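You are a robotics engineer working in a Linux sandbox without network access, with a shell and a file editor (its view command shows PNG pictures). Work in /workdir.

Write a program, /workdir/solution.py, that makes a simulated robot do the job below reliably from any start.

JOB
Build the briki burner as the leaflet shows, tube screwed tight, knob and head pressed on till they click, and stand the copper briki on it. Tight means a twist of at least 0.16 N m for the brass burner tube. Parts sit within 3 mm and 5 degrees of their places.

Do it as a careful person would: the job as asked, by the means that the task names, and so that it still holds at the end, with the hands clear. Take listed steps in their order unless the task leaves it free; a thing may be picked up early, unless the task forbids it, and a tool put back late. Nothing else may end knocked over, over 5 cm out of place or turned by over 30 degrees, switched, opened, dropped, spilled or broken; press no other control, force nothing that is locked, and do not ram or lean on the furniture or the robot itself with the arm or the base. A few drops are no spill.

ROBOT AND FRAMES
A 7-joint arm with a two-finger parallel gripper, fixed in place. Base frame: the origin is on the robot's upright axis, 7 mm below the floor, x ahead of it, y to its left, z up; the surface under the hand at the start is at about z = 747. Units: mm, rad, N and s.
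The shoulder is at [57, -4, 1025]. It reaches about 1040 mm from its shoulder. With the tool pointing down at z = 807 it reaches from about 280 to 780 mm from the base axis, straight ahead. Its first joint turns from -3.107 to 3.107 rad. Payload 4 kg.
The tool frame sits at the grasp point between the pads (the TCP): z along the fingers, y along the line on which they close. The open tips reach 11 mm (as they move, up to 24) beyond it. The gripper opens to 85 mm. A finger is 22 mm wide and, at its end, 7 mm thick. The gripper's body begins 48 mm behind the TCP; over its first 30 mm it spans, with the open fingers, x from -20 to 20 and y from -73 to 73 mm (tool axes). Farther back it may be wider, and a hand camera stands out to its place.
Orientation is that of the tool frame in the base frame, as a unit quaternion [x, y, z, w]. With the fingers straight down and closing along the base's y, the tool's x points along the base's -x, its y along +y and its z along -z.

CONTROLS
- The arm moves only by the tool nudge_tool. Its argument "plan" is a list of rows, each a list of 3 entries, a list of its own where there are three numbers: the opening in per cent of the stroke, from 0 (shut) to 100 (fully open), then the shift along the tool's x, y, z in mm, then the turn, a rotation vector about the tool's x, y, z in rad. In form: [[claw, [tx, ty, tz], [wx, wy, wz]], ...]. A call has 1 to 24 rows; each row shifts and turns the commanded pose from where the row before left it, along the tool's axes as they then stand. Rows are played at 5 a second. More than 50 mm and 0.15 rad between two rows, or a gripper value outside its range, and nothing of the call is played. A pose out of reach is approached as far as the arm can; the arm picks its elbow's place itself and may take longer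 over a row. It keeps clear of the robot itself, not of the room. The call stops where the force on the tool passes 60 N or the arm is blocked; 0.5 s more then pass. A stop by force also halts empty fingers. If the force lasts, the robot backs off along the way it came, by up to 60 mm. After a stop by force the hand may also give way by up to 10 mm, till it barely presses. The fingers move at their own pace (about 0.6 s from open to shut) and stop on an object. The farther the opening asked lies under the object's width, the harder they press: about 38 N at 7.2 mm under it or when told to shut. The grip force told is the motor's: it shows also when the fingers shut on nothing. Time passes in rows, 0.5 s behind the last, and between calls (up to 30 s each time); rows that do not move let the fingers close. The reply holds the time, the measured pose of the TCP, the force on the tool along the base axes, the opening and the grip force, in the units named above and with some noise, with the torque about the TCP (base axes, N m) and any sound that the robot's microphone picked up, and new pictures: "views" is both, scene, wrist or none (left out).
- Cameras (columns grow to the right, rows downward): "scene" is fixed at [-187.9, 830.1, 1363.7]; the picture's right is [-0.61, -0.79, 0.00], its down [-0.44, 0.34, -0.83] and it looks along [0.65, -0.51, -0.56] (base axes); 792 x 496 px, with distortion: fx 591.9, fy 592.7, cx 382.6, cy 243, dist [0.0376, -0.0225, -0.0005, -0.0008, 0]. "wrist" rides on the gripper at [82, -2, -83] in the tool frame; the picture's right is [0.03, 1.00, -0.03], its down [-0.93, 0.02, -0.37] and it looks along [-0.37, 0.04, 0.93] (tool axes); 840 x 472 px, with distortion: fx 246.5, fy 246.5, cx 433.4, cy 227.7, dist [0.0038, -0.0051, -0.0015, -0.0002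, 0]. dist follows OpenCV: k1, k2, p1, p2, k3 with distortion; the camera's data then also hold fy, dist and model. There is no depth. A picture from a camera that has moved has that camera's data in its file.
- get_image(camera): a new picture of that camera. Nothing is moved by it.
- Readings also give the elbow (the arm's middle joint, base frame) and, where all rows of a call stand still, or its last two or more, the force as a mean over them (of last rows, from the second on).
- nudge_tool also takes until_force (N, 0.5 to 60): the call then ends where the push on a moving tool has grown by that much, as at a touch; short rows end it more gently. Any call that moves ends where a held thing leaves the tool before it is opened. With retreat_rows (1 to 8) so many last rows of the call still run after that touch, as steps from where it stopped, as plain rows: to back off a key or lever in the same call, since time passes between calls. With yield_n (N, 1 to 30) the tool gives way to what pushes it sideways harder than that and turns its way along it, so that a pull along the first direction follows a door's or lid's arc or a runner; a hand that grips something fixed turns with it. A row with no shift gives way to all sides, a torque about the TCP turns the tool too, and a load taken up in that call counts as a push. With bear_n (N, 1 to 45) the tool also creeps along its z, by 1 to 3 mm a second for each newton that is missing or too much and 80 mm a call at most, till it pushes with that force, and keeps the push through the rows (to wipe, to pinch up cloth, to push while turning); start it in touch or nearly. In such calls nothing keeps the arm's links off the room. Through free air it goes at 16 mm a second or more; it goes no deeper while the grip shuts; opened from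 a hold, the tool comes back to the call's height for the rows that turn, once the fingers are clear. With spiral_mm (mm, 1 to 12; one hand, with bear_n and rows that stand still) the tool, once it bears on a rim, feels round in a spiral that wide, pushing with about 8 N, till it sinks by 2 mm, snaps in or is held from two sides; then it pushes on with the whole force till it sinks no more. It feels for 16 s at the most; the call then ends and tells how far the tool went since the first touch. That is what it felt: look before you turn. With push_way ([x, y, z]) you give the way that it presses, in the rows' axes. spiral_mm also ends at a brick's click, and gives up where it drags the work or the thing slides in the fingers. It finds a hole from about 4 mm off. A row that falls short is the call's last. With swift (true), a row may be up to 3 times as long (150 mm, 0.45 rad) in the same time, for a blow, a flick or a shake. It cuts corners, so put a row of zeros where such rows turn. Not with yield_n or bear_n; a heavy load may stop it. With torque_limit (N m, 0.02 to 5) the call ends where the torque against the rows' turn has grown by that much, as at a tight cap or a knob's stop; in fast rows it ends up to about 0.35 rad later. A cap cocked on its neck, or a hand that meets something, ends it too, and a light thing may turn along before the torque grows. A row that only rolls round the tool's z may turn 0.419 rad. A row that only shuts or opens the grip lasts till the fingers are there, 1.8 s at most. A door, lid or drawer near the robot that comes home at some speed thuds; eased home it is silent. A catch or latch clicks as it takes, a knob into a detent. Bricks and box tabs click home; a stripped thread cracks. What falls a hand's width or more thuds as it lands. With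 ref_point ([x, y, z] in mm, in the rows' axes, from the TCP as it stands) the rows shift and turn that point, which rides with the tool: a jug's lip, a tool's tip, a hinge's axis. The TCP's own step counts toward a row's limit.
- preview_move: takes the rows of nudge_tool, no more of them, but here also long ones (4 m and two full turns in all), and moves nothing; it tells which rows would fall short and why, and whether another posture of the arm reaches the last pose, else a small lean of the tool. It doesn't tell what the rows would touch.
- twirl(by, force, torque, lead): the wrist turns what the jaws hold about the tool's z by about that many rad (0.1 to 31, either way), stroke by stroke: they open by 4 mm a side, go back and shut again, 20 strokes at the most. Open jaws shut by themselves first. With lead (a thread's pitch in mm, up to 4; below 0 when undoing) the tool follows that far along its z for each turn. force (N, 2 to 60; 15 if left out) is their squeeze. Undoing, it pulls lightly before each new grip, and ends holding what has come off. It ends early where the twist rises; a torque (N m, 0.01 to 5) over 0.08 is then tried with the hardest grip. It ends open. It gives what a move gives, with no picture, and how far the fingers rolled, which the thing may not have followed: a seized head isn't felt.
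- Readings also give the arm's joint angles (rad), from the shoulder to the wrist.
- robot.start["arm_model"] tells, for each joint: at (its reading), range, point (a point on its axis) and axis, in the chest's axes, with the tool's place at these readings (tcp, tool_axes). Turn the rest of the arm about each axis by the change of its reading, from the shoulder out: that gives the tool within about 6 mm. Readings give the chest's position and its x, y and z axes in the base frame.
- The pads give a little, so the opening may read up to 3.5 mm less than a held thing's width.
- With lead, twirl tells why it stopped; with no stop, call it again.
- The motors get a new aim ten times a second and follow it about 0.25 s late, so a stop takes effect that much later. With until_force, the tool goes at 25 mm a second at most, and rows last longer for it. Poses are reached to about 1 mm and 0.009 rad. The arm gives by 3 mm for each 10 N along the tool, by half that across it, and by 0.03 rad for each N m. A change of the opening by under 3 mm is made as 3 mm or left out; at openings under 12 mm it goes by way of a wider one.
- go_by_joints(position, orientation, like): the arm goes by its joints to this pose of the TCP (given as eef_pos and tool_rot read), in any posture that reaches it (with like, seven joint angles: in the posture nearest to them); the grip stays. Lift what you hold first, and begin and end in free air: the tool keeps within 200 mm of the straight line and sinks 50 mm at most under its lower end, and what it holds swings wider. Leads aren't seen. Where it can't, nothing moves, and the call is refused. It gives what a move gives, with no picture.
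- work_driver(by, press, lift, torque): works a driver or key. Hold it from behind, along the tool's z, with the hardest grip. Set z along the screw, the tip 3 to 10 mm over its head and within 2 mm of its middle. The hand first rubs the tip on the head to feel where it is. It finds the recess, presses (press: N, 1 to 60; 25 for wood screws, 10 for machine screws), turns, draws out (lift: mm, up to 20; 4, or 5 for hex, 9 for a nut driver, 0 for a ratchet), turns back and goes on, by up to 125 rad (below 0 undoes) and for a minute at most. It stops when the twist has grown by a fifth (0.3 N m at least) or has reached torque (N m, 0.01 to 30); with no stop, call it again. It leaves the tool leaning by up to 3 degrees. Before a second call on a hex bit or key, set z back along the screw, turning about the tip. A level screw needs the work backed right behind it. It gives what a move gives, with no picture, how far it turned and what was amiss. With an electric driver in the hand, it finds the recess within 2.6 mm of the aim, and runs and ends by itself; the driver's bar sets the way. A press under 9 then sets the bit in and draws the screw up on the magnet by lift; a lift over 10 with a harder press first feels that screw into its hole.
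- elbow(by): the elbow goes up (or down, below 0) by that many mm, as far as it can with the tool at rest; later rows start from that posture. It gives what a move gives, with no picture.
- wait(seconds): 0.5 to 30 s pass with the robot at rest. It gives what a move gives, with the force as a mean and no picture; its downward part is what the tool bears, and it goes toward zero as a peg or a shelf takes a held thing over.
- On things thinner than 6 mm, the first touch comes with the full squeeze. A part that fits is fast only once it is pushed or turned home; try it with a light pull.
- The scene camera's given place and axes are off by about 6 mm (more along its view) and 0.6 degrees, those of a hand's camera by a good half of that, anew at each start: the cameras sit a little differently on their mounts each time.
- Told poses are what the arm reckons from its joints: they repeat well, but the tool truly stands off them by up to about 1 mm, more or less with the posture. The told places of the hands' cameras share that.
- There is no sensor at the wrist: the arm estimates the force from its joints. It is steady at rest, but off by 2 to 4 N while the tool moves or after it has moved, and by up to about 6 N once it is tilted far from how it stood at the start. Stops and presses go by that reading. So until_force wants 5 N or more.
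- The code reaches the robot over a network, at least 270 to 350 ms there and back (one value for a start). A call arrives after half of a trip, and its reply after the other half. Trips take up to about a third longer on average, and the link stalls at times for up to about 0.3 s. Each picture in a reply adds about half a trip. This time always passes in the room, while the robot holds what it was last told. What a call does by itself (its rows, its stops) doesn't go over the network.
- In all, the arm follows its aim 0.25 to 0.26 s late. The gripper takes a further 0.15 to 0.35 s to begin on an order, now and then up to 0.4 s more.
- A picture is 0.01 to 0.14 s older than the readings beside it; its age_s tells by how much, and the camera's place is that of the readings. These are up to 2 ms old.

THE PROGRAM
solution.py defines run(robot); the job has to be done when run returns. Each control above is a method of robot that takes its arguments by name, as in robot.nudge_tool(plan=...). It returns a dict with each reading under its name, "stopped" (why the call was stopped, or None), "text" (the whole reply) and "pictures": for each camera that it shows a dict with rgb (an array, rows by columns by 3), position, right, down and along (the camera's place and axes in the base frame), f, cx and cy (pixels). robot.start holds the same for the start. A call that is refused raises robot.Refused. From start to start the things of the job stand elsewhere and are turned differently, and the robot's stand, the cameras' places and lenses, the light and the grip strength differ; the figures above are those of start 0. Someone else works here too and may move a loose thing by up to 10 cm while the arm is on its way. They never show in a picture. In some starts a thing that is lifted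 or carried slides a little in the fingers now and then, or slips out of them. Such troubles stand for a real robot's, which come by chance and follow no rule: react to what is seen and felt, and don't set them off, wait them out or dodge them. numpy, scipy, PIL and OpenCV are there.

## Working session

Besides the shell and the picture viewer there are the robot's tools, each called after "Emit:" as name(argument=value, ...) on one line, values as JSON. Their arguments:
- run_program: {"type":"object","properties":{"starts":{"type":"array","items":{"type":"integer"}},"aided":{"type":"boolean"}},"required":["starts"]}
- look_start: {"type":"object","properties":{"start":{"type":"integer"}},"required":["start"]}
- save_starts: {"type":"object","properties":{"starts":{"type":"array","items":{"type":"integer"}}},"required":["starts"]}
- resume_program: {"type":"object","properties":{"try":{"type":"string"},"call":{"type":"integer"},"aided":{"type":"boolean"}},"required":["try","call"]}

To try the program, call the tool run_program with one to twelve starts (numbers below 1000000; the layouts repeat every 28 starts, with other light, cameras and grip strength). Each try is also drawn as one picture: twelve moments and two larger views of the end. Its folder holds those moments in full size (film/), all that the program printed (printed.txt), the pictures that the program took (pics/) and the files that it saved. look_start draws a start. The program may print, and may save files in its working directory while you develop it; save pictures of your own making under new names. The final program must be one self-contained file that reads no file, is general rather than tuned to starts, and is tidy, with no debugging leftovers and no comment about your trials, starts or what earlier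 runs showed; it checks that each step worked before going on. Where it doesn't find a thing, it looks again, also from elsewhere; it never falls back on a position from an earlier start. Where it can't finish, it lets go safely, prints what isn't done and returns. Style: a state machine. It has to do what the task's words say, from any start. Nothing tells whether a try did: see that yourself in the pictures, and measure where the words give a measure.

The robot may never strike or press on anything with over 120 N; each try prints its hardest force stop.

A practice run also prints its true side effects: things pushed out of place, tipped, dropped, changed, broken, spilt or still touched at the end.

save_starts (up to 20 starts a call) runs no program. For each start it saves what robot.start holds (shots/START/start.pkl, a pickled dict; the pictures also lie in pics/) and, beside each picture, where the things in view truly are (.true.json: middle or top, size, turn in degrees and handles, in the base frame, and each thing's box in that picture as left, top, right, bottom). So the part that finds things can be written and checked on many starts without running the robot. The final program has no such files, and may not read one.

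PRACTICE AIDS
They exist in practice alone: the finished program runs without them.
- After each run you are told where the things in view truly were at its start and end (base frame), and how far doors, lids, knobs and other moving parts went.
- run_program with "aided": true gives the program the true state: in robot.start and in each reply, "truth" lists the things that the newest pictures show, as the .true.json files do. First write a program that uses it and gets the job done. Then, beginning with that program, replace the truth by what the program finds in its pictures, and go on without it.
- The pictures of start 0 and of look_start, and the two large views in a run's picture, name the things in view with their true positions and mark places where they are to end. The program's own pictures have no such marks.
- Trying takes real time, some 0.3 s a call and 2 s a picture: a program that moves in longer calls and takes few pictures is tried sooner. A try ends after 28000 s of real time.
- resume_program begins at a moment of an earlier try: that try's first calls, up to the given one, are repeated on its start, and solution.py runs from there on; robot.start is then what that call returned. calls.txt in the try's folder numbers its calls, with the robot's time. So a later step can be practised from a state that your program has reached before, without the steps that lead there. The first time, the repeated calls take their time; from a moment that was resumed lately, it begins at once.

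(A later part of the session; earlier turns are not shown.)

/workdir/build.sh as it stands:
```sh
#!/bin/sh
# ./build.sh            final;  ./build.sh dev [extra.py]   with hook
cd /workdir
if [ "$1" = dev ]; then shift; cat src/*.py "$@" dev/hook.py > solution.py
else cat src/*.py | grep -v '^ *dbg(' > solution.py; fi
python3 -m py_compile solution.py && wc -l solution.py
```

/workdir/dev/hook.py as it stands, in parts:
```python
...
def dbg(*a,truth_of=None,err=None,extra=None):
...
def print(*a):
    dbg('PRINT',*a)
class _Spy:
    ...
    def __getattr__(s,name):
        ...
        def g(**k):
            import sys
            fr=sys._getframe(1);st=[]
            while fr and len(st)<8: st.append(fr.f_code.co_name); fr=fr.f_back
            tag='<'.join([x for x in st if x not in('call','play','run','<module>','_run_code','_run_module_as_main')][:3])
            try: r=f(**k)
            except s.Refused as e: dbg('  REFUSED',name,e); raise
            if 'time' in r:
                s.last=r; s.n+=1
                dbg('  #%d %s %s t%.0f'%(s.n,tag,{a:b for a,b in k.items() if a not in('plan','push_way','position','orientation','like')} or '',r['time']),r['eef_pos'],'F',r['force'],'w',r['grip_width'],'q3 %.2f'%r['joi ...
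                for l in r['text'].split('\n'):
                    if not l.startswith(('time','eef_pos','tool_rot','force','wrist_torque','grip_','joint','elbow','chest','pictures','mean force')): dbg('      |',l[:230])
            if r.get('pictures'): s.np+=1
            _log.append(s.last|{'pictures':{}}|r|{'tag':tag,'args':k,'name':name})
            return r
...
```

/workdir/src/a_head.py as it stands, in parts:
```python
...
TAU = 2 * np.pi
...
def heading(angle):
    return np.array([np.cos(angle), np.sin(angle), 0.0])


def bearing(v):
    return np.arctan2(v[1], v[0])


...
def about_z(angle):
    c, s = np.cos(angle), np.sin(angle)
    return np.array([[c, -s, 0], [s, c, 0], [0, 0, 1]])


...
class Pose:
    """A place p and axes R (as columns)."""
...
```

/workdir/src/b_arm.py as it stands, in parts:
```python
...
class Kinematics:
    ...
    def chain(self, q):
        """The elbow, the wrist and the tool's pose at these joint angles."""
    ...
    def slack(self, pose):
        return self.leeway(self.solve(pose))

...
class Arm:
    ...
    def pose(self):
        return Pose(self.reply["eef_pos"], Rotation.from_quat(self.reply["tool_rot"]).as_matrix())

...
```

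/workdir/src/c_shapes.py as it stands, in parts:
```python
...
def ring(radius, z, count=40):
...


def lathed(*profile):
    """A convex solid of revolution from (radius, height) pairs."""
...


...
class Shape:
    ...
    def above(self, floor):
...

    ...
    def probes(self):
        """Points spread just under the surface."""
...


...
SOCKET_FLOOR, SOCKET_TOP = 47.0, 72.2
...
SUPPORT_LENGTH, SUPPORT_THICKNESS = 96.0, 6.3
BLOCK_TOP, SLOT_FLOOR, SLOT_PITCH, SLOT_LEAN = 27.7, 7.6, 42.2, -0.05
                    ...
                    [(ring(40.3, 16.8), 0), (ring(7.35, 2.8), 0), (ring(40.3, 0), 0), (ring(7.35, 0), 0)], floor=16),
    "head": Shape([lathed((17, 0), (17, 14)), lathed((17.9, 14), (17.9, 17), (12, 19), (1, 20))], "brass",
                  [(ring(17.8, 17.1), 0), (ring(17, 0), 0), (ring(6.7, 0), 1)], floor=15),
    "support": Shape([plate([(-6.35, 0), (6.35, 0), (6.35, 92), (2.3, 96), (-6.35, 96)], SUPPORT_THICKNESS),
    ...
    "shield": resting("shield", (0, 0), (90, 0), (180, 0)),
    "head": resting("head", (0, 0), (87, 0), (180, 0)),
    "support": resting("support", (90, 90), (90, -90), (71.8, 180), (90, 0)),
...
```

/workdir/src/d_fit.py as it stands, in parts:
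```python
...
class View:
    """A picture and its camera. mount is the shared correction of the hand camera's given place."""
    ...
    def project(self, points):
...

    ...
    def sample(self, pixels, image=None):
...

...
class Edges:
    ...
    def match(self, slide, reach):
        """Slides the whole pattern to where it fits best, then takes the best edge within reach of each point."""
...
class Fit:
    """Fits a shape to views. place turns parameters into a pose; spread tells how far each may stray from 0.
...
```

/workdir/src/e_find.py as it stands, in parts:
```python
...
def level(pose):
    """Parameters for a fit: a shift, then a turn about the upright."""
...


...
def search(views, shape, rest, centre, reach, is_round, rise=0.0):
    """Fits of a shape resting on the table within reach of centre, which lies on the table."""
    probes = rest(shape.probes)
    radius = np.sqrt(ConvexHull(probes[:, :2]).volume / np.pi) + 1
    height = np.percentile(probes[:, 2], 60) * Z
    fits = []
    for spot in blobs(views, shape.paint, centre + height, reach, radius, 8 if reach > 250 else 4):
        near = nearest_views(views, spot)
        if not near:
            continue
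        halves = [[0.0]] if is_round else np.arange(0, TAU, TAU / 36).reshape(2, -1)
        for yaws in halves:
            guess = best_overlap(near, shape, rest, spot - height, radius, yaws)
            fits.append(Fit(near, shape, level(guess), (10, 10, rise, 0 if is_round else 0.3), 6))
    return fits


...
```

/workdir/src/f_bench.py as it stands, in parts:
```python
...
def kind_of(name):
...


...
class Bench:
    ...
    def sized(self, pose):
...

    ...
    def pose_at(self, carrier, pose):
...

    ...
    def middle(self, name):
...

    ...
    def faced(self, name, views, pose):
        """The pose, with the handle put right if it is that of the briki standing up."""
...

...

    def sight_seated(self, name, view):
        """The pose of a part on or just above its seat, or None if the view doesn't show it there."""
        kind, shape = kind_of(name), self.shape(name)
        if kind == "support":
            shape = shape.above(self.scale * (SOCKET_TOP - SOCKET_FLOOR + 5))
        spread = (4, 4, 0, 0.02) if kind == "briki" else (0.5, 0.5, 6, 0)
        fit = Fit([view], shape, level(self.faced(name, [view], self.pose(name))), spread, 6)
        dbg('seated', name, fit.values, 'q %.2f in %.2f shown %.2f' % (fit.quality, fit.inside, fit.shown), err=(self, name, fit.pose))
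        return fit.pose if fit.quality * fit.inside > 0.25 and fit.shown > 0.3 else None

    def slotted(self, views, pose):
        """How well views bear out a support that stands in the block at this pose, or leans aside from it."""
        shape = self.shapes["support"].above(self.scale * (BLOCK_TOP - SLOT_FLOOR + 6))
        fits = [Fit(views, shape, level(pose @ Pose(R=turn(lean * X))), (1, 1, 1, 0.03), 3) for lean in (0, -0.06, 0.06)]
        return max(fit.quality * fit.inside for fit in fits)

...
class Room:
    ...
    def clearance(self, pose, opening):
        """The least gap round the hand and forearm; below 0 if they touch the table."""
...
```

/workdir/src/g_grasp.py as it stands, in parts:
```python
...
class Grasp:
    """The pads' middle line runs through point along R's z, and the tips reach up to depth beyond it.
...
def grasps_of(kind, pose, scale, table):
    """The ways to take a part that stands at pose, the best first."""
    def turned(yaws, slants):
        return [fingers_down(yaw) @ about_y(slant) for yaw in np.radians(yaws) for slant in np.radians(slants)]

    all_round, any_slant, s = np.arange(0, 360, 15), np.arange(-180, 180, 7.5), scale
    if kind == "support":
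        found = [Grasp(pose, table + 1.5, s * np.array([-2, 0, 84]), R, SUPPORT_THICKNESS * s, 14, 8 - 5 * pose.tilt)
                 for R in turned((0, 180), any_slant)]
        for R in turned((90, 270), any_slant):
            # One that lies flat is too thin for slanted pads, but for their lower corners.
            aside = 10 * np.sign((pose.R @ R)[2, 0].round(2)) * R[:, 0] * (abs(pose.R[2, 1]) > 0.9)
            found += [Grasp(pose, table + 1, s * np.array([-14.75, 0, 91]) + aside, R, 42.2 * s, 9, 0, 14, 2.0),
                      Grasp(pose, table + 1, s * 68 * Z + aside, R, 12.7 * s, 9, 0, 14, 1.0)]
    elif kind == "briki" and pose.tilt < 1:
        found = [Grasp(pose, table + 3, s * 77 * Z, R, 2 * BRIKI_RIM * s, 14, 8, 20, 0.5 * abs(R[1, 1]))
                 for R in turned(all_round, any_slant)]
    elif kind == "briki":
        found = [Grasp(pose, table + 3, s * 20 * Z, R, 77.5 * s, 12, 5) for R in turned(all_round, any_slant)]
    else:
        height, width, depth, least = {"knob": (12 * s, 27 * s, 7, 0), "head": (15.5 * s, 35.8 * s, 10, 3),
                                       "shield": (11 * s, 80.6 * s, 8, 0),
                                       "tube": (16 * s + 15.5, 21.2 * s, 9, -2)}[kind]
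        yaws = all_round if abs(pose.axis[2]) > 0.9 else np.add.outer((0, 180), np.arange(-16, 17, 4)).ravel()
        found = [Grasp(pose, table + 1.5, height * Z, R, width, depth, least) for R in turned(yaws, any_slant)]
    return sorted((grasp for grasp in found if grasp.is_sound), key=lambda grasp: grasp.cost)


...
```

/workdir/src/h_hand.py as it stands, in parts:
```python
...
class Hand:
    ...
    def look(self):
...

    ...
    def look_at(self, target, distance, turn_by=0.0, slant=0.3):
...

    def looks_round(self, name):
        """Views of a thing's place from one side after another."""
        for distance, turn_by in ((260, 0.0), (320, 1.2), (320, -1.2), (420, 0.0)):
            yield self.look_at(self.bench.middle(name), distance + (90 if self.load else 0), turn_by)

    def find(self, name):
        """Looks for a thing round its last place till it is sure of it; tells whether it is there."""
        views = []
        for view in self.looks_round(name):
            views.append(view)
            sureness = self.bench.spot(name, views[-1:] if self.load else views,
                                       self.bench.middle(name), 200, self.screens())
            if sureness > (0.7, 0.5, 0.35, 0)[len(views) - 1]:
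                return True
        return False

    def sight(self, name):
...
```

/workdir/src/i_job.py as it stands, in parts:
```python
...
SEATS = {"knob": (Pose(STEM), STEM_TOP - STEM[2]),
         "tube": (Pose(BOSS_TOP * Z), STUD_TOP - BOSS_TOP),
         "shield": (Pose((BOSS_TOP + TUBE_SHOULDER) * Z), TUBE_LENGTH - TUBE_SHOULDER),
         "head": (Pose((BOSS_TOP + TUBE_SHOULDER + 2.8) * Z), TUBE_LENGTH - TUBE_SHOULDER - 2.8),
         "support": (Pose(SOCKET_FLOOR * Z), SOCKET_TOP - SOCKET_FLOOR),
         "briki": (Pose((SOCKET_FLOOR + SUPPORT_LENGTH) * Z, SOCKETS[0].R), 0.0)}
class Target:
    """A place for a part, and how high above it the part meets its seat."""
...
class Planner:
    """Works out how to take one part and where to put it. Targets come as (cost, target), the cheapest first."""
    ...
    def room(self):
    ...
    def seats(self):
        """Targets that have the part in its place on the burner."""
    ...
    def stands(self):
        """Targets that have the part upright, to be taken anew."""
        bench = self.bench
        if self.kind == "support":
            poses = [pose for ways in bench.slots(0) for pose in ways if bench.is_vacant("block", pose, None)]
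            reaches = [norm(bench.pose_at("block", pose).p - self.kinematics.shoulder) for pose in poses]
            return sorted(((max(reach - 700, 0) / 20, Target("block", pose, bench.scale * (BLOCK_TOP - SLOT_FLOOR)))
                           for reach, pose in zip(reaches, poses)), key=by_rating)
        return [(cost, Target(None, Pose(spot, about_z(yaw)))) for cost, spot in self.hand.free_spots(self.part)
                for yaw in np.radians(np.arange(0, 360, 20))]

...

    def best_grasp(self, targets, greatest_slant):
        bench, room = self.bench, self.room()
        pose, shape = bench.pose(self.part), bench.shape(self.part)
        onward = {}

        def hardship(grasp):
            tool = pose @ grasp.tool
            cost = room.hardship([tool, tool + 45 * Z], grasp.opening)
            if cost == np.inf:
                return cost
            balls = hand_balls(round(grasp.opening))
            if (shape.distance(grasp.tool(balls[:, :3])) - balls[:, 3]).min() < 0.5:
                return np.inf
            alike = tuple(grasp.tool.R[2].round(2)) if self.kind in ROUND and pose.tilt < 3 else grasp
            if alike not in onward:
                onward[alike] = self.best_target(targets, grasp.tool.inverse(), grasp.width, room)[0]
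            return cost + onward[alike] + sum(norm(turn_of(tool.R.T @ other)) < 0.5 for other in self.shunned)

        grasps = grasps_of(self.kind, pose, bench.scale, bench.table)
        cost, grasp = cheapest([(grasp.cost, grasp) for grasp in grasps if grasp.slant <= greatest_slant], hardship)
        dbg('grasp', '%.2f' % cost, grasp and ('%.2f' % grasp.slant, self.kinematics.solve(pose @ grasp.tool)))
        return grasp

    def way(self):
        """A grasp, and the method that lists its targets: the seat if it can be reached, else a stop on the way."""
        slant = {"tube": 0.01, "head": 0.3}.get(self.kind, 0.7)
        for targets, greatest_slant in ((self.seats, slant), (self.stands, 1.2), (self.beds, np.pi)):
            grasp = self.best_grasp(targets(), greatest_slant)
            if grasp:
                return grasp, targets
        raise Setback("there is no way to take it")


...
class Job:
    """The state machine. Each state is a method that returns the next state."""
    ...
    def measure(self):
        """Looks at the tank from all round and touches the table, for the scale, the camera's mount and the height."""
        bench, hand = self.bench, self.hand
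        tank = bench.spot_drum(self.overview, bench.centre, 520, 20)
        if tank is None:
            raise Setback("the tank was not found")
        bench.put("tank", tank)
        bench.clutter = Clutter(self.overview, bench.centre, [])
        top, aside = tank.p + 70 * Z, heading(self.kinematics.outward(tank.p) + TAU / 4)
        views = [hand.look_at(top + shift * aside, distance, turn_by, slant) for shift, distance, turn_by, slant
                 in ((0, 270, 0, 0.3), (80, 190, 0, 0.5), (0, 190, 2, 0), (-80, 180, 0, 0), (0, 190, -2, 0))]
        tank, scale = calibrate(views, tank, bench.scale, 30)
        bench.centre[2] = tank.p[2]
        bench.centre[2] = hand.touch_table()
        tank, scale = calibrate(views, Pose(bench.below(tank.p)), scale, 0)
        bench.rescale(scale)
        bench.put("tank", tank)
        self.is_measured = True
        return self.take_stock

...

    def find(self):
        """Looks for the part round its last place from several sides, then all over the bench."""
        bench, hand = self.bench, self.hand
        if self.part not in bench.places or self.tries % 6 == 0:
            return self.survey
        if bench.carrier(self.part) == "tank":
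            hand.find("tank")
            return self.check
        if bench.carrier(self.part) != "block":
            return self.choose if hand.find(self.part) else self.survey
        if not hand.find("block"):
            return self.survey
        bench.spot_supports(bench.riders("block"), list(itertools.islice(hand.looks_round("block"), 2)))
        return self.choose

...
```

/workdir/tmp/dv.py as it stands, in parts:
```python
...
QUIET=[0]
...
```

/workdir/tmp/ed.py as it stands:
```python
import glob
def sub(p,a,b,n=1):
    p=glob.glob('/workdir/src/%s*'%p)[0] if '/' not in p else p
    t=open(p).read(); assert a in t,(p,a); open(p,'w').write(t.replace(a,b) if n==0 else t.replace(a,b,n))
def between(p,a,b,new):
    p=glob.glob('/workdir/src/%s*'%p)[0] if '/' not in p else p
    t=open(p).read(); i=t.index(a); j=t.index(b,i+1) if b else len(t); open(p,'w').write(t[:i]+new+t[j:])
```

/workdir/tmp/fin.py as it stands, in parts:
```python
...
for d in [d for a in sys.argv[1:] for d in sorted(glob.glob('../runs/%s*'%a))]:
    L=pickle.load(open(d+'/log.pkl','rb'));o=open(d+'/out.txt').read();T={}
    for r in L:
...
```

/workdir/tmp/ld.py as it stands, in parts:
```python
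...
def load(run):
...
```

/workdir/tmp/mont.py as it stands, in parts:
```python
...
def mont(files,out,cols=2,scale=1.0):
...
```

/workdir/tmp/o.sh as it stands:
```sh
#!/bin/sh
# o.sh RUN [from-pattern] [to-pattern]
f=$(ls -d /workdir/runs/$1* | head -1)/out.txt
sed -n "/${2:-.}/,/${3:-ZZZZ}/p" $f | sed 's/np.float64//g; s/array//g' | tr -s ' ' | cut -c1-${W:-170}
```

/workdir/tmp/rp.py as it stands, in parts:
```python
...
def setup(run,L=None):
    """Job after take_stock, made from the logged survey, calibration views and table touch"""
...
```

View /workdir/tmp/a.jpg

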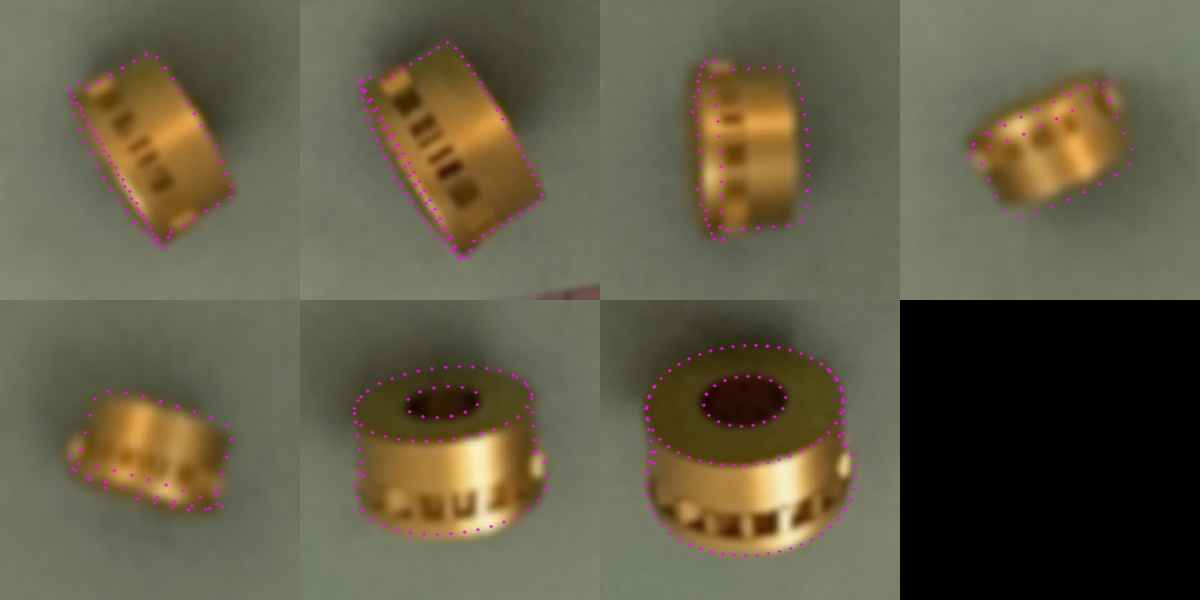

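View /workdir/tmp/b.jpg

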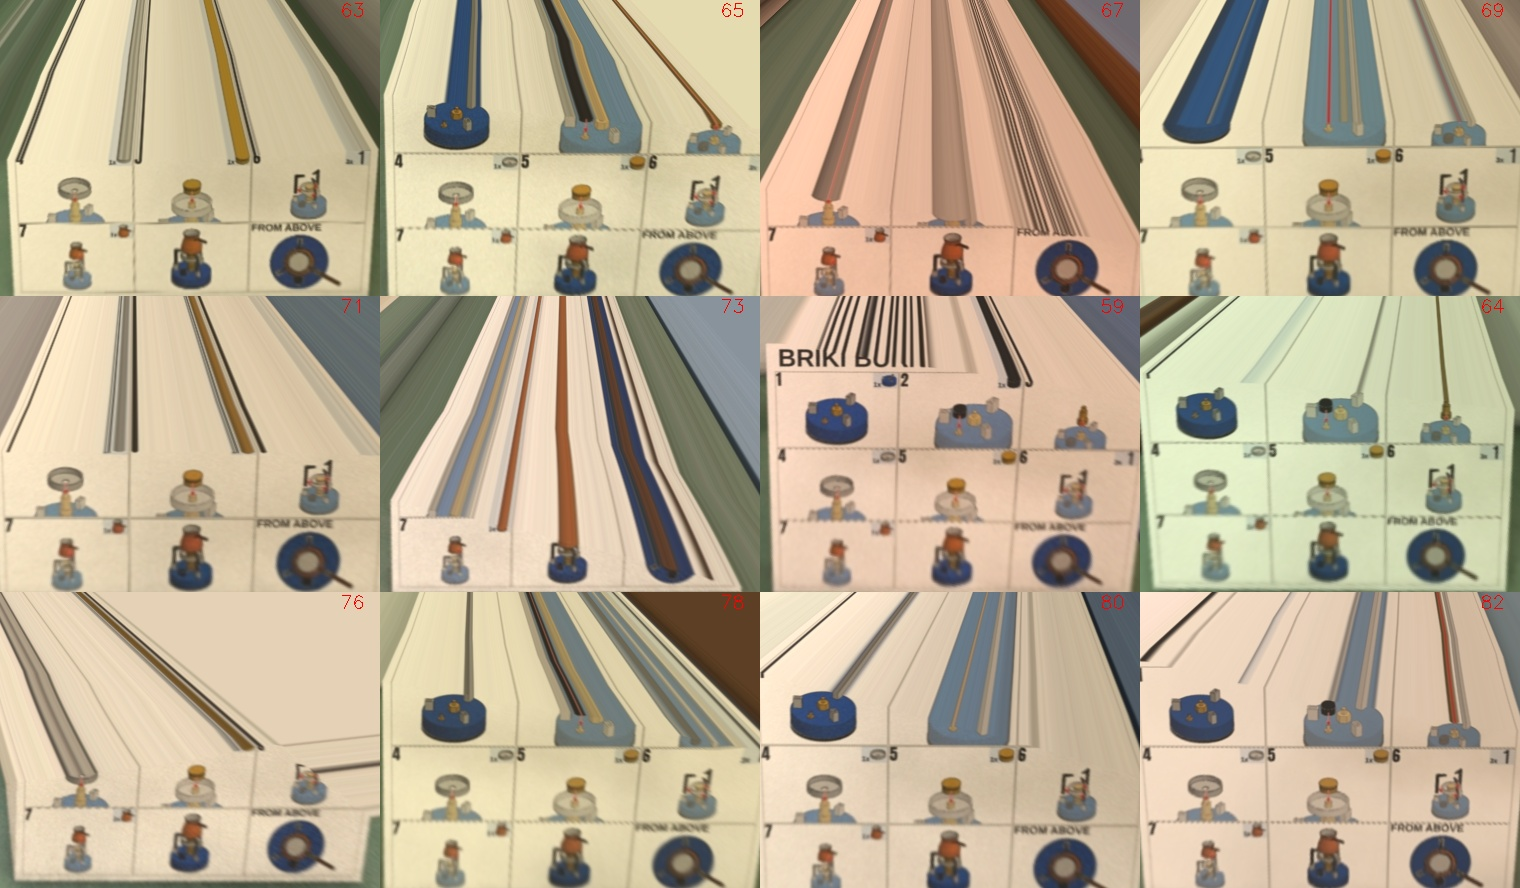

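```bash
cd /workdir/tmp
cat > lf.py <<'E'
from dv import *
ims=[];seen=set()
for d in sorted(glob.glob('/workdir/runs/0[023][0268]*')):
    n=d.split('start')[1]
    if n in seen or not glob.glob(d+'/log.pkl'): continue
    r=pickle.load(open(d+'/log.pkl','rb'))[0];p=r['pictures'].get('scene')
    T=[t for t in r.get('truth') or [] if t['name']=='briki burner leaflet']
    if not p or not T: continue
    seen.add(n)
    if p['rgb'].ndim<3: p['rgb']=cv2.imdecode(p['rgb'],1)
    v=View(p);t=T[0];c=np.array(t['centre']);y=np.radians(t['yaw']);ex=heading(y);ey=heading(y+np.pi/2)*np.cos(.94)+Z*np.sin(.94)
    g=c+np.linspace(-215,215,250)[None,:,None]*ex+np.linspace(150,-70,128)[:,None,None]*ey
    s=v.sample(v.project(g));im=np.ascontiguousarray(np.clip(s*230/np.percentile(s,90),0,255).astype(np.uint8)[:,:,::-1]);cv2.putText(im,n,(222,14),0,.5,(0,0,255));ims.append(im)
mont(ims,'b.jpg',6);print(len(ims))
E
python3 lf.py; cat > p2.py <<'E'
from rp import *
QUIET[0]=1
job,L,P,V=setup('030_start79');b=job.bench;K=job.kinematics
for n in ('knob','tube','shield','head'): b.places[n]=('tank',b.sized(SEATS[n][0]))
pl=Planner(job.hand,'support 3');room=pl.room();pose=b.pose('support 3')
for g in grasps_of('support',pose,b.scale,b.table):
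    if g.slant>.4: continue
    tool=pose@g.tool
    s='w%.0f slant %.2f yaw %4.0f | block slack %.2f %.2f cl %4.1f |'%(g.width,g.slant*np.sign(g.tool.R[2,0]),np.degrees(g.tool.yaw),K.slack(tool),K.slack(tool+45*Z),room.clearance(tool,g.opening))
    for c,t in pl.seats():
        T=b.pose_at(*t.place)@g.tool;s+='  %.2f cl %4.1f'%(min(K.slack(T),K.slack(T+50*Z)),room.clearance(T,g.width+6))
    print(s)
E
OMP_NUM_THREADS=1 python3 p2.py; W=130 ./o.sh 030_start79 "STATE choose support" | grep -E '^grasp|height' | tail -8
```

```text
w6 slant 0.00 yaw    0 | block slack -0.06 -0.06 cl  9.7 |  0.43 cl  5.4  0.67 cl  5.5  0.69 cl  5.4
w6 slant 0.00 yaw  180 | block slack 0.36 0.26 cl  9.7 |  -0.11 cl  5.4  0.67 cl  5.5  0.69 cl  5.4
w6 slant -0.13 yaw    0 | block slack -0.05 -0.05 cl  8.3 |  -0.22 cl  3.7  0.74 cl  3.8  0.79 cl  3.7
w6 slant 0.13 yaw  180 | block slack 0.68 0.61 cl  8.3 |  -0.22 cl  3.7  0.74 cl  3.8  0.79 cl  3.7
w6 slant 0.13 yaw    0 | block slack -0.22 -0.22 cl 10.9 |  0.71 cl  7.4  0.58 cl  7.4  0.57 cl  7.4
w6 slant -0.13 yaw  180 | block slack -0.22 -0.22 cl 11.4 |  -0.10 cl  6.4  0.58 cl  6.3  0.57 cl  6.4
w6 slant -0.26 yaw    0 | block slack -0.03 -0.03 cl  7.3 |  -0.22 cl  2.9  0.79 cl  2.4  0.74 cl  2.9
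w6 slant 0.26 yaw  180 | block slack 0.70 0.80 cl  7.3 |  -0.22 cl  2.9  0.79 cl  2.4  0.74 cl  2.9
w6 slant 0.26 yaw    0 | block slack -0.22 -0.22 cl 10.3 |  0.65 cl  7.5  0.48 cl  7.7  0.44 cl  7.5
w6 slant -0.26 yaw  180 | block slack -0.22 -0.22 cl 10.3 |  -0.09 cl  6.5  0.48 cl  6.5  0.44 cl  6.5
w6 slant -0.39 yaw    0 | block slack 0.02 0.01 cl  6.9 |  -0.27 cl  1.0  0.81 cl  1.1  0.69 cl  1.0
w6 slant 0.39 yaw  180 | block slack 0.45 0.55 cl  6.9 |  -0.27 cl  1.0  0.81 cl  1.1  0.69 cl  1.0
w6 slant 0.39 yaw    0 | block slack -0.22 -0.24 cl  7.0 |  0.40 cl  8.2  0.38 cl  8.3  0.31 cl  8.2
w6 slant -0.39 yaw  180 | block slack -0.22 -0.24 cl  7.0 |  -0.06 cl  7.1  0.38 cl  7.2  0.31 cl  7.1
w13 slant 0.00 yaw   90 | block slack 0.40 0.32 cl 12.5 |  0.45 cl  1.2  0.16 cl  1.4  0.72 cl  1.0
w13 slant 0.00 yaw  -90 | block slack 0.40 0.32 cl 12.2 |  0.45 cl  1.2  0.70 cl  1.2  0.33 cl  1.2
w13 slant -0.13 yaw   90 | block slack 0.44 0.36 cl 12.2 |  0.42 cl  0.5  0.21 cl  1.3  0.52 cl  1.0
w13 slant 0.13 yaw   90 | block slack 0.35 0.25 cl 11.4 |  0.47 cl  1.3  0.13 cl  1.0  0.70 cl  1.1
w13 slant -0.13 yaw  -90 | block slack 0.35 0.25 cl 11.4 |  0.47 cl  0.7  0.48 cl  0.9  0.41 cl  0.9
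w13 slant 0.13 yaw  -90 | block slack 0.44 0.36 cl 11.4 |  0.42 cl  0.5  0.70 cl  0.8  0.28 cl  1.3
w13 slant -0.26 yaw   90 | block slack 0.47 0.40 cl 11.3 |  0.38 cl  0.6  0.30 cl  1.3  0.31 cl  1.1
w13 slant 0.26 yaw   90 | block slack 0.27 0.17 cl  9.5 |  0.47 cl  0.6  0.11 cl  0.5  0.52 cl  0.7
w13 slant -0.26 yaw  -90 | block slack 0.27 0.17 cl  9.5 |  0.47 cl  0.6  0.24 cl  0.8  0.52 cl  1.2
w13 slant 0.26 yaw  -90 | block slack 0.47 0.40 cl 10.3 |  0.38 cl  0.7  0.49 cl  0.6  0.25 cl  0.6
w13 slant -0.39 yaw   90 | block slack 0.48 0.42 cl  9.4 |  0.32 cl  0.6  0.29 cl  0.8  0.07 cl  0.8
w13 slant 0.39 yaw   90 | block slack 0.17 0.05 cl  5.9 |  0.45 cl  0.5  -0.05 cl  1.2  0.36 cl  1.1
w13 slant -0.39 yaw  -90 | block slack 0.17 0.05 cl  5.9 |  0.45 cl  0.5  -0.05 cl  1.0  0.36 cl  0.9
w13 slant 0.39 yaw  -90 | block slack 0.48 0.42 cl  8.7 |  0.32 cl  0.6  0.29 cl  1.0  0.07 cl  0.8
w43 slant 0.00 yaw   90 | block slack 0.19 0.02 cl 22.2 |  0.45 cl  1.1  0.19 cl  1.7  0.65 cl  0.6
w43 slant 0.00 yaw  -90 | block slack 0.19 0.02 cl 22.2 |  0.45 cl  0.6  0.63 cl  0.5  0.36 cl  1.0
w43 slant -0.13 yaw   90 | block slack 0.25 0.11 cl 22.2 |  0.42 cl  0.3  0.24 cl  0.2  0.45 cl  0.7
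w43 slant 0.13 yaw   90 | block slack 0.11 -0.22 cl 22.5 |  0.46 cl  1.2  0.15 cl  1.2  0.77 cl  1.2
w43 slant -0.13 yaw  -90 | block slack 0.11 -0.22 cl 22.5 |  0.46 cl  0.7  0.41 cl  1.2  0.43 cl  1.6
w43 slant 0.13 yaw  -90 | block slack 0.25 0.11 cl 22.2 |  0.42 cl  1.2  0.77 cl  0.2  0.30 cl  1.0
w43 slant -0.26 yaw   90 | block slack 0.28 0.17 cl 22.5 |  0.38 cl  1.0  0.32 cl  0.7  0.23 cl  0.6
w43 slant 0.26 yaw   90 | block slack -0.03 -0.22 cl 23.0 |  0.47 cl  1.0  0.14 cl  1.4  0.59 cl  1.1
w43 slant -0.26 yaw  -90 | block slack -0.03 -0.22 cl 23.0 |  0.47 cl  0.6  0.16 cl  1.6  0.54 cl  1.0
w43 slant 0.26 yaw  -90 | block slack 0.28 0.17 cl 22.5 |  0.38 cl  1.2  0.56 cl  1.4  0.23 cl  1.0
w43 slant -0.39 yaw   90 | block slack 0.31 0.20 cl 23.0 |  0.33 cl  0.7  0.36 cl  0.7  -0.03 cl  0.7
w43 slant 0.39 yaw   90 | block slack -0.22 -0.22 cl 23.1 |  0.45 cl  1.0  -0.19 cl  0.9  0.43 cl  0.7
w43 slant -0.39 yaw  -90 | block slack -0.22 -0.22 cl 23.1 |  0.45 cl  1.2  -0.19 cl  0.7  0.43 cl  0.7
w43 slant 0.39 yaw  -90 | block slack 0.31 0.20 cl 23.0 |  0.33 cl  1.5  0.36 cl  1.2  -0.03 cl  0.7
grasp inf None
grasp 1.25 ('0.00', ([ 0.23, 1.09, 0. , 0.68, -0.01, 1.42, -0.19]))
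height -0.3 entry 20.6
grasp 1.64 ('0.00', ([ 0.23, 1.09, 0. , 0.69, -0.01, 1.41, 2.95]))
height 25.5 entry 25.8
height -0.5
grasp 0.32 ('0.00', ([ 0.24, 0.68, 0. , 1.65, -0. , 0.81, -0.34]))
height 0.1 entry 0.0Traceback (most recent call last):
  File "/workdir/tmp/lf.py", line 14, in <module>
    mont(ims,'b.jpg',6);print(len(ims))
    ~~~~^^^^^^^^^^^^^^^
  File "/workdir/tmp/mont.py", line 4, in mont
    h=max(i.shape[0] for i in ims);w=max(i.shape[1] for i in ims)
ValueError: max() iterable argument is empty
```

View /workdir/tmp/b.jpg

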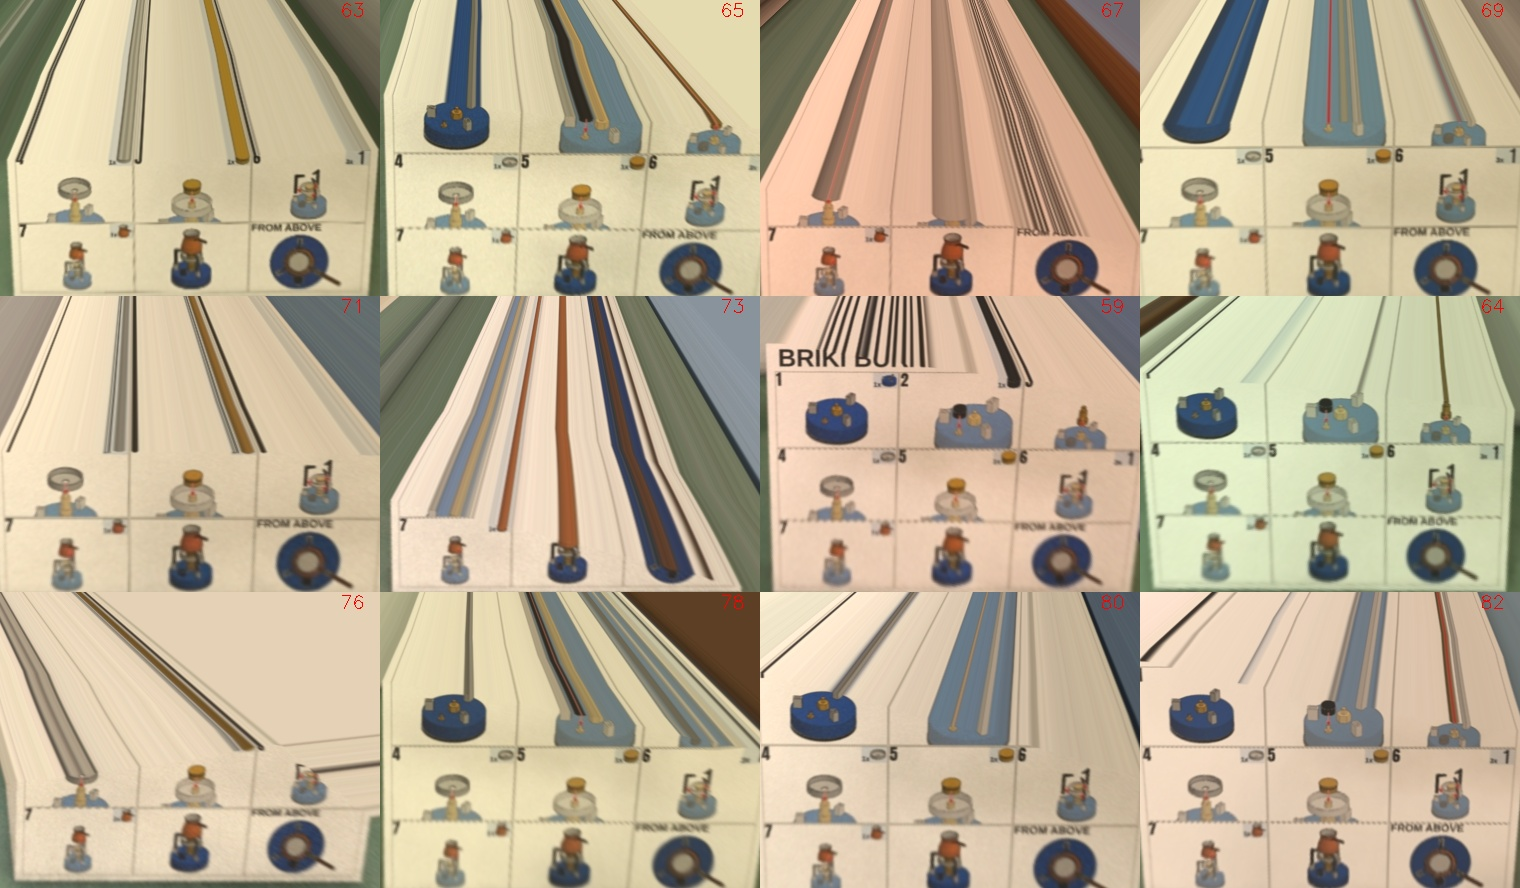

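```bash
cd /workdir/tmp && python3 - <<'E'
from ed import *
sub('/workdir/tmp/lf.py',"r=pickle.load(open(d+'/log.pkl','rb'))[0];","L=pickle.load(open(d+'/log.pkl','rb'))[:30];r=L[0];")
sub('/workdir/tmp/lf.py',"T=[t for t in r.get('truth')","T=[t for x in L for t in x.get('truth')")
# head model
sub('c_','''lathed((17, 0), (17, 14)), lathed((17.9, 14), (17.9, 17), (12, 19), (1, 20))''','''lathed((16.6, 0), (16.6, 14)), lathed((17.9, 14), (17.9, 17.3), (12, 19), (1, 20))''')
sub('c_','(ring(17, 0), 0)','(ring(16.6, 0), 0)')
sub('c_','(0, 0), (87, 0), (180, 0)','(0, 0), (82, 0), (180, 0)')
# more starting turns for stubby things
sub('e_','''        halves = [[0.0]] if is_round else np.arange(0, TAU, TAU / 36).reshape(2, -1)
        for yaws in halves:''','''        for yaws in sectors:''')
sub('e_','''    fits = []
    for spot in blobs''','''    length, width = np.ptp(probes[:, :2], axis=0)
    sectors = [[0.0]] if is_round else np.arange(0, TAU, TAU / 36).reshape(2 if length > 1.5 * width else 9, -1)
    fits = []
    for spot in blobs''')
# deeper grip on a support
sub('g_','''        found = [Grasp(pose, table + 1.5, s * np.array([-2, 0, 84]), R, SUPPORT_THICKNESS * s, 14, 8 - 5 * pose.tilt)
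                 for R in turned((0, 180), any_slant)]''','''        found = [Grasp(pose, table + 1.5, s * np.array(point), R, SUPPORT_THICKNESS * s, 14, 8 - 5 * pose.tilt, cost=cost)
                 for R in turned((0, 180), any_slant) for point, cost in (((1, 0, 73), 0), ((-2, 0, 84), 0.5))]''')
# look-ahead
between('i_','''            reaches = [norm''','''        return [(cost, Target(None, Pose(spot, about_z(yaw))))''','''            costs = [self.best_grasp(bench.pose_at("block", pose), self.seats(), 0.7)[0] for pose in poses]
            return sorted(((min(cost, 10), Target("block", pose, bench.scale * (BLOCK_TOP - SLOT_FLOOR)))
                           for cost, pose in zip(costs, poses)), key=by_rating)
''')
sub('i_','''    def best_grasp(self, targets, greatest_slant):
        bench, room = self.bench, self.room()
        pose, shape = bench.pose(self.part), bench.shape(self.part)
''','''    def best_grasp(self, pose, targets, greatest_slant):
        """The cost of taking the part from a pose to one of the targets, and the grasp for it."""
        bench, room, shape = self.bench, self.room(), self.bench.shape(self.part)
''')
sub('i_','''        return grasp

    def way''','''        return cost, grasp

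    def way''')
sub('i_','''grasp = self.best_grasp(targets(), greatest_slant)''','''grasp = self.best_grasp(self.bench.pose(self.part), targets(), greatest_slant)[1]''')
# strict check
between('f_','    def sight_seated(','    def slotted(','''    def sight_seated(self, name, views):
        """How well views bear out a part on or just above its seat, from 0 to 1, and its pose."""
        kind, shape = kind_of(name), self.shape(name)
        if kind == "support":
            shape = shape.above(self.scale * (SOCKET_TOP - SOCKET_FLOOR + 5))
        spread = (4, 4, 0, 0.02) if kind == "briki" else (0.5, 0.5, 6, 0)
        fit = Fit(views, shape, level(self.faced(name, views, self.pose(name))), spread, 6)
        dbg('seated', name, fit.values, 'q %.2f in %.2f shown %.2f' % (fit.quality, fit.inside, fit.shown), len(views), err=(self, name, fit.pose))
        return fit.quality * fit.inside * (fit.shown > 0.3), fit.pose

''')
between('h_','    def looks_round(','    def find(','''    def looks_round(self, name):
        """Views of a thing's place from above, then from one side after another."""
        for distance, turn_by, slant in ((260, 0, 0.3), (280, 1.2, 0), (280, -1.2, 0), (400, 0, 0.5)):
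            yield self.look_at(self.bench.middle(name), distance + (90 if self.load else 0), turn_by, slant)

    def confirm(self, name):
        """The pose of a part on its seat, once the views together bear it out; None if they don't."""
        views = []
        for view in itertools.chain([self.look()], self.looks_round(name)):
            views.append(view)
            sureness, pose = self.bench.sight_seated(name, views)
            if sureness > (0.65, 0.6, 0.5, 0.45, 0.38)[len(views) - 1] and len(views) > 2 * (name == "briki"):
                return pose
        return None

''')
sub('i_','''        bench, hand = self.bench, self.hand
        views = itertools.chain([hand.look()], hand.looks_round(self.part))
        seen = next(filter(None, (bench.sight_seated(self.part, view) for view in views)), None)
''','''        bench, seen = self.bench, self.hand.confirm(self.part)
''')
E
python3 lf.py
cat > ../dev/allviews.py <<'E'

# dev only: scores of the seat check from all views, before (absent) and after (present) fitting
def _all(job,name,tag):
    h=job.hand;vs=[];o=[]
    for v in itertools.chain([h.look()] if tag=='PRESENT' else [],h.looks_round(name)):
        vs.append(v);o.append((job.bench.sight_seated(name,[v])[0],job.bench.sight_seated(name,vs)[0]))
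    dbg('SCORES',tag,name,*np.array(o).T)
_go=Job.go_on
def go_on(self):
    self.bench.places[self.part]=self.target.place;_all(self,self.part,'PRESENT')
    nxt=_go(self)
    if self.todo:
        old=self.bench.places[self.part];self.bench.places[self.part]=self.planner.seats()[0][1].place
        _all(self,self.part,'ABSENT ');self.bench.places[self.part]=old
    return nxt
Job.go_on=go_on
E
cd ..; ./build.sh dev dev/allviews.py; cd tmp; cat > h3.py <<'E'
from rp import *
QUIET[0]=1
job,L,P,V=setup('030_start81');b=job.bench;QUIET[0]=0
for ks in ([44],[44,45],[44,45,46],list(range(36,42))):
    t=time.time();b.spot('head',[V(k) for k in ks],np.array([335,270,750.]),200);print(np.degrees(bearing(b.pose('head').axis)),b.middle('head'),time.time()-t)
E
OMP_NUM_THREADS=1 python3 h3.py
```

```text
46
1977 solution.py
spot head [([345.0, 269.0, 761.0], 82, 0.53), ([345.0, 269.0, 761.0], 82, 0.48), ([347.0, 270.0, 761.0], 82, 0.31)]
132.35733747652728 [336.41 278.13 763.43] 0.9988954067230225
spot head [([345.0, 269.0, 761.0], 82, 0.47), ([345.0, 269.0, 761.0], 82, 0.44), ([346.0, 270.0, 761.0], 82, 0.42)]
134.03336842886785 [336.27 278.23 763.43] 1.921264410018921
spot head [([345.0, 269.0, 761.0], 82, 0.46), ([345.0, 269.0, 761.0], 82, 0.45), ([347.0, 270.0, 761.0], 82, 0.42)]
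134.80344199393005 [336.29 278.14 763.43] 2.859503984451294
spot head [([346.0, 270.0, 761.0], 82, 0.53), ([346.0, 270.0, 761.0], 82, 0.53), ([346.0, 269.0, 761.0], 82, 0.53)]
155.2690002602467 [334.55 275.04 763.43] 3.3357720375061035
```

View /workdir/tmp/b.jpg

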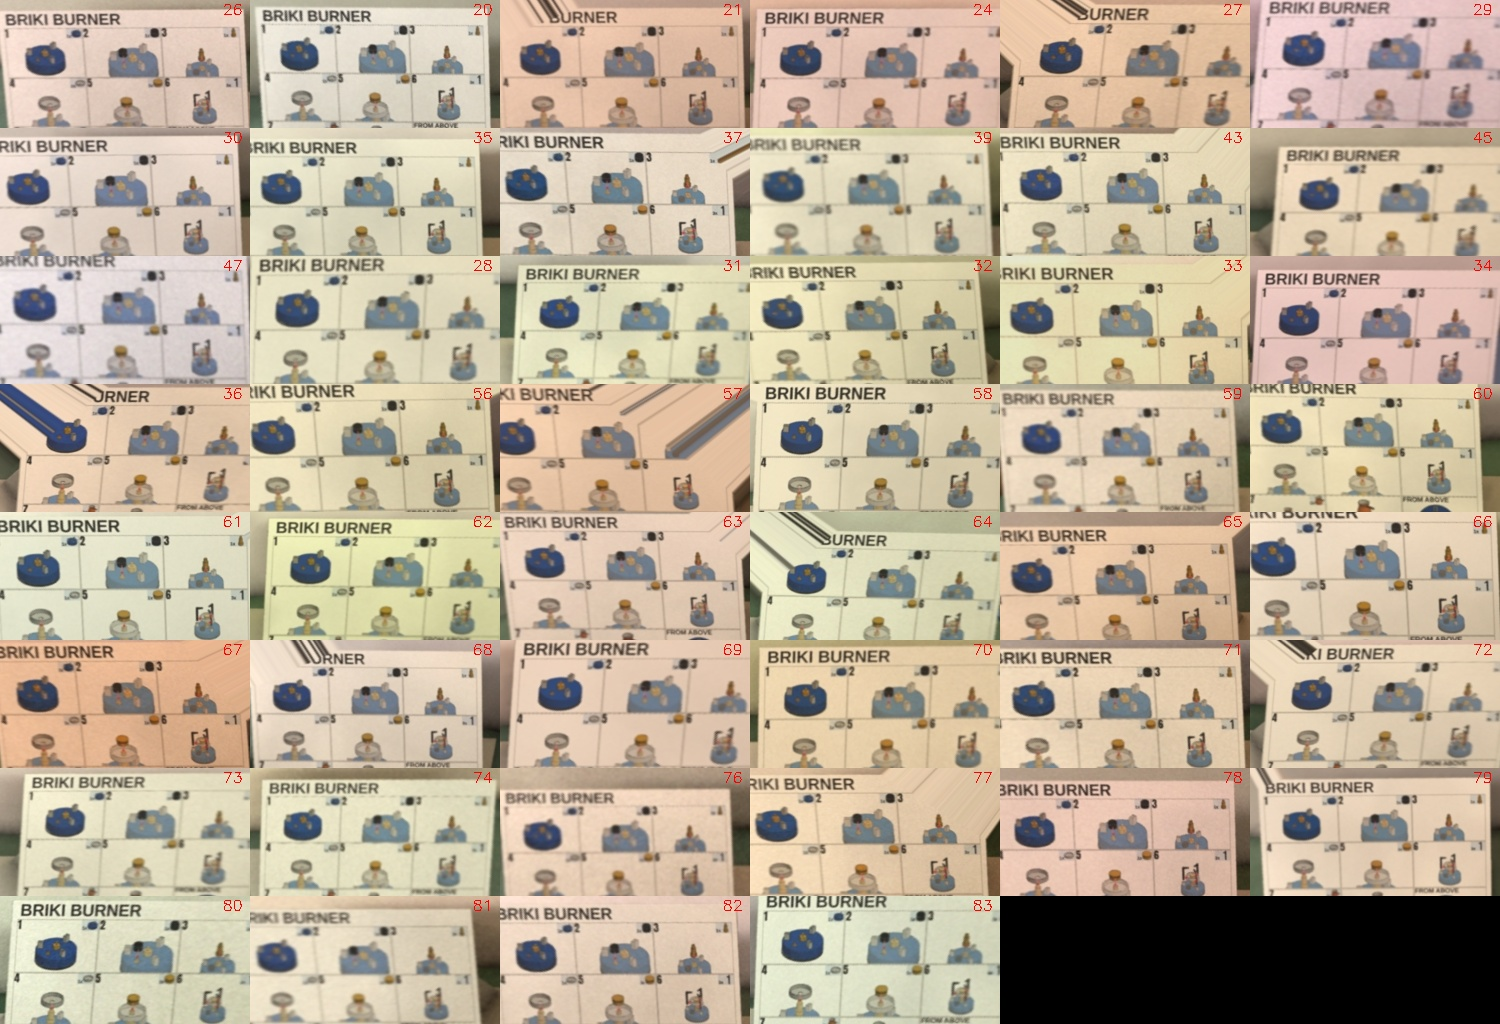

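```bash
cd /workdir; cat > tmp/st.py <<'E'
import glob,re,collections,sys,numpy as np
D=collections.defaultdict(list)
for f in sorted(f for a in sys.argv[2:] for f in glob.glob('/workdir/runs/%s*/out.txt'%a)):
    for l in open(f):
        m=re.match(sys.argv[1]+r' (\w+).* q ([\d.]+) in ([\d.]+) shown ([\d.]+)',l)
        if m: D[m[1]].append((round(float(m[2])*float(m[3]),2),m[2],f[14:25].replace('_start','/')))
for k,v in D.items():
    v.sort();print(k,len(v),'median',np.median([x[0] for x in v]),' '.join('%.2f(q%s %s)'%x for x in v[:12]))
E
python3 tmp/st.py sight 025 026 027 030
```

```text
knob 58 median 0.73 0.00(q0.00 030/78) 0.30(q0.43 030/80) 0.46(q0.65 030/79) 0.50(q0.61 026/66) 0.51(q0.72 026/68) 0.52(q0.56 030/80) 0.53(q0.71 027/64) 0.53(q0.71 030/64) 0.55(q0.66 026/63) 0.57(q0.74 030/82) 0.59(q0.62 026/66) 0.59(q0.69 025/62)
tube 144 median 0.72 0.29(q0.46 026/72) 0.31(q0.47 026/72) 0.47(q0.48 026/66) 0.49(q0.50 030/76) 0.50(q0.53 030/77) 0.51(q0.53 030/82) 0.53(q0.54 026/66) 0.53(q0.55 030/60) 0.54(q0.55 026/74) 0.58(q0.59 026/66) 0.59(q0.60 025/62) 0.59(q0.60 026/63)
shield 64 median 0.74 0.00(q0.04 030/69) 0.00(q0.05 030/59) 0.00(q0.05 030/79) 0.00(q0.05 030/83) 0.43(q0.85 030/60) 0.45(q0.65 030/82) 0.47(q0.78 025/57) 0.49(q0.70 030/76) 0.53(q0.66 026/71) 0.53(q0.70 030/81) 0.55(q0.64 026/72) 0.55(q0.74 026/74)
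head 65 median 0.87 0.00(q0.00 026/72) 0.21(q0.32 030/81) 0.21(q0.33 030/81) 0.26(q0.32 030/81) 0.29(q0.36 030/81) 0.61(q0.86 030/60) 0.67(q0.89 030/60) 0.81(q0.85 027/64) 0.81(q0.85 030/64) 0.81(q0.91 025/57) 0.81(q0.92 026/74) 0.82(q0.90 026/69)
block 292 median 0.97 0.79(q0.82 026/65) 0.80(q0.82 026/65) 0.83(q0.87 030/59) 0.86(q0.89 026/65) 0.87(q0.99 026/69) 0.88(q0.90 030/79) 0.88(q0.95 026/69) 0.89(q1.00 026/69) 0.90(q0.93 026/63) 0.92(q1.00 030/69) 0.93(q0.95 030/79) 0.93(q0.97 027/64)
briki 56 median 0.73 0.00(q0.00 026/67) 0.00(q0.00 030/64) 0.00(q0.01 026/69) 0.39(q0.41 030/82) 0.48(q0.49 026/65) 0.59(q0.63 026/73) 0.60(q0.62 026/74) 0.60(q0.63 030/82) 0.62(q0.65 030/77) 0.64(q0.65 030/83) 0.64(q0.66 026/71) 0.65(q0.68 030/79)
support 19 median 0.63 0.13(q0.27 026/64) 0.46(q0.47 026/64) 0.48(q0.49 026/64) 0.54(q0.55 026/64) 0.60(q0.61 026/64) 0.61(q0.62 026/64) 0.62(q0.63 026/64) 0.62(q0.63 026/64) 0.62(q0.63 026/64) 0.63(q0.64 026/64) 0.64(q0.65 026/64) 0.70(q0.71 026/64)
```

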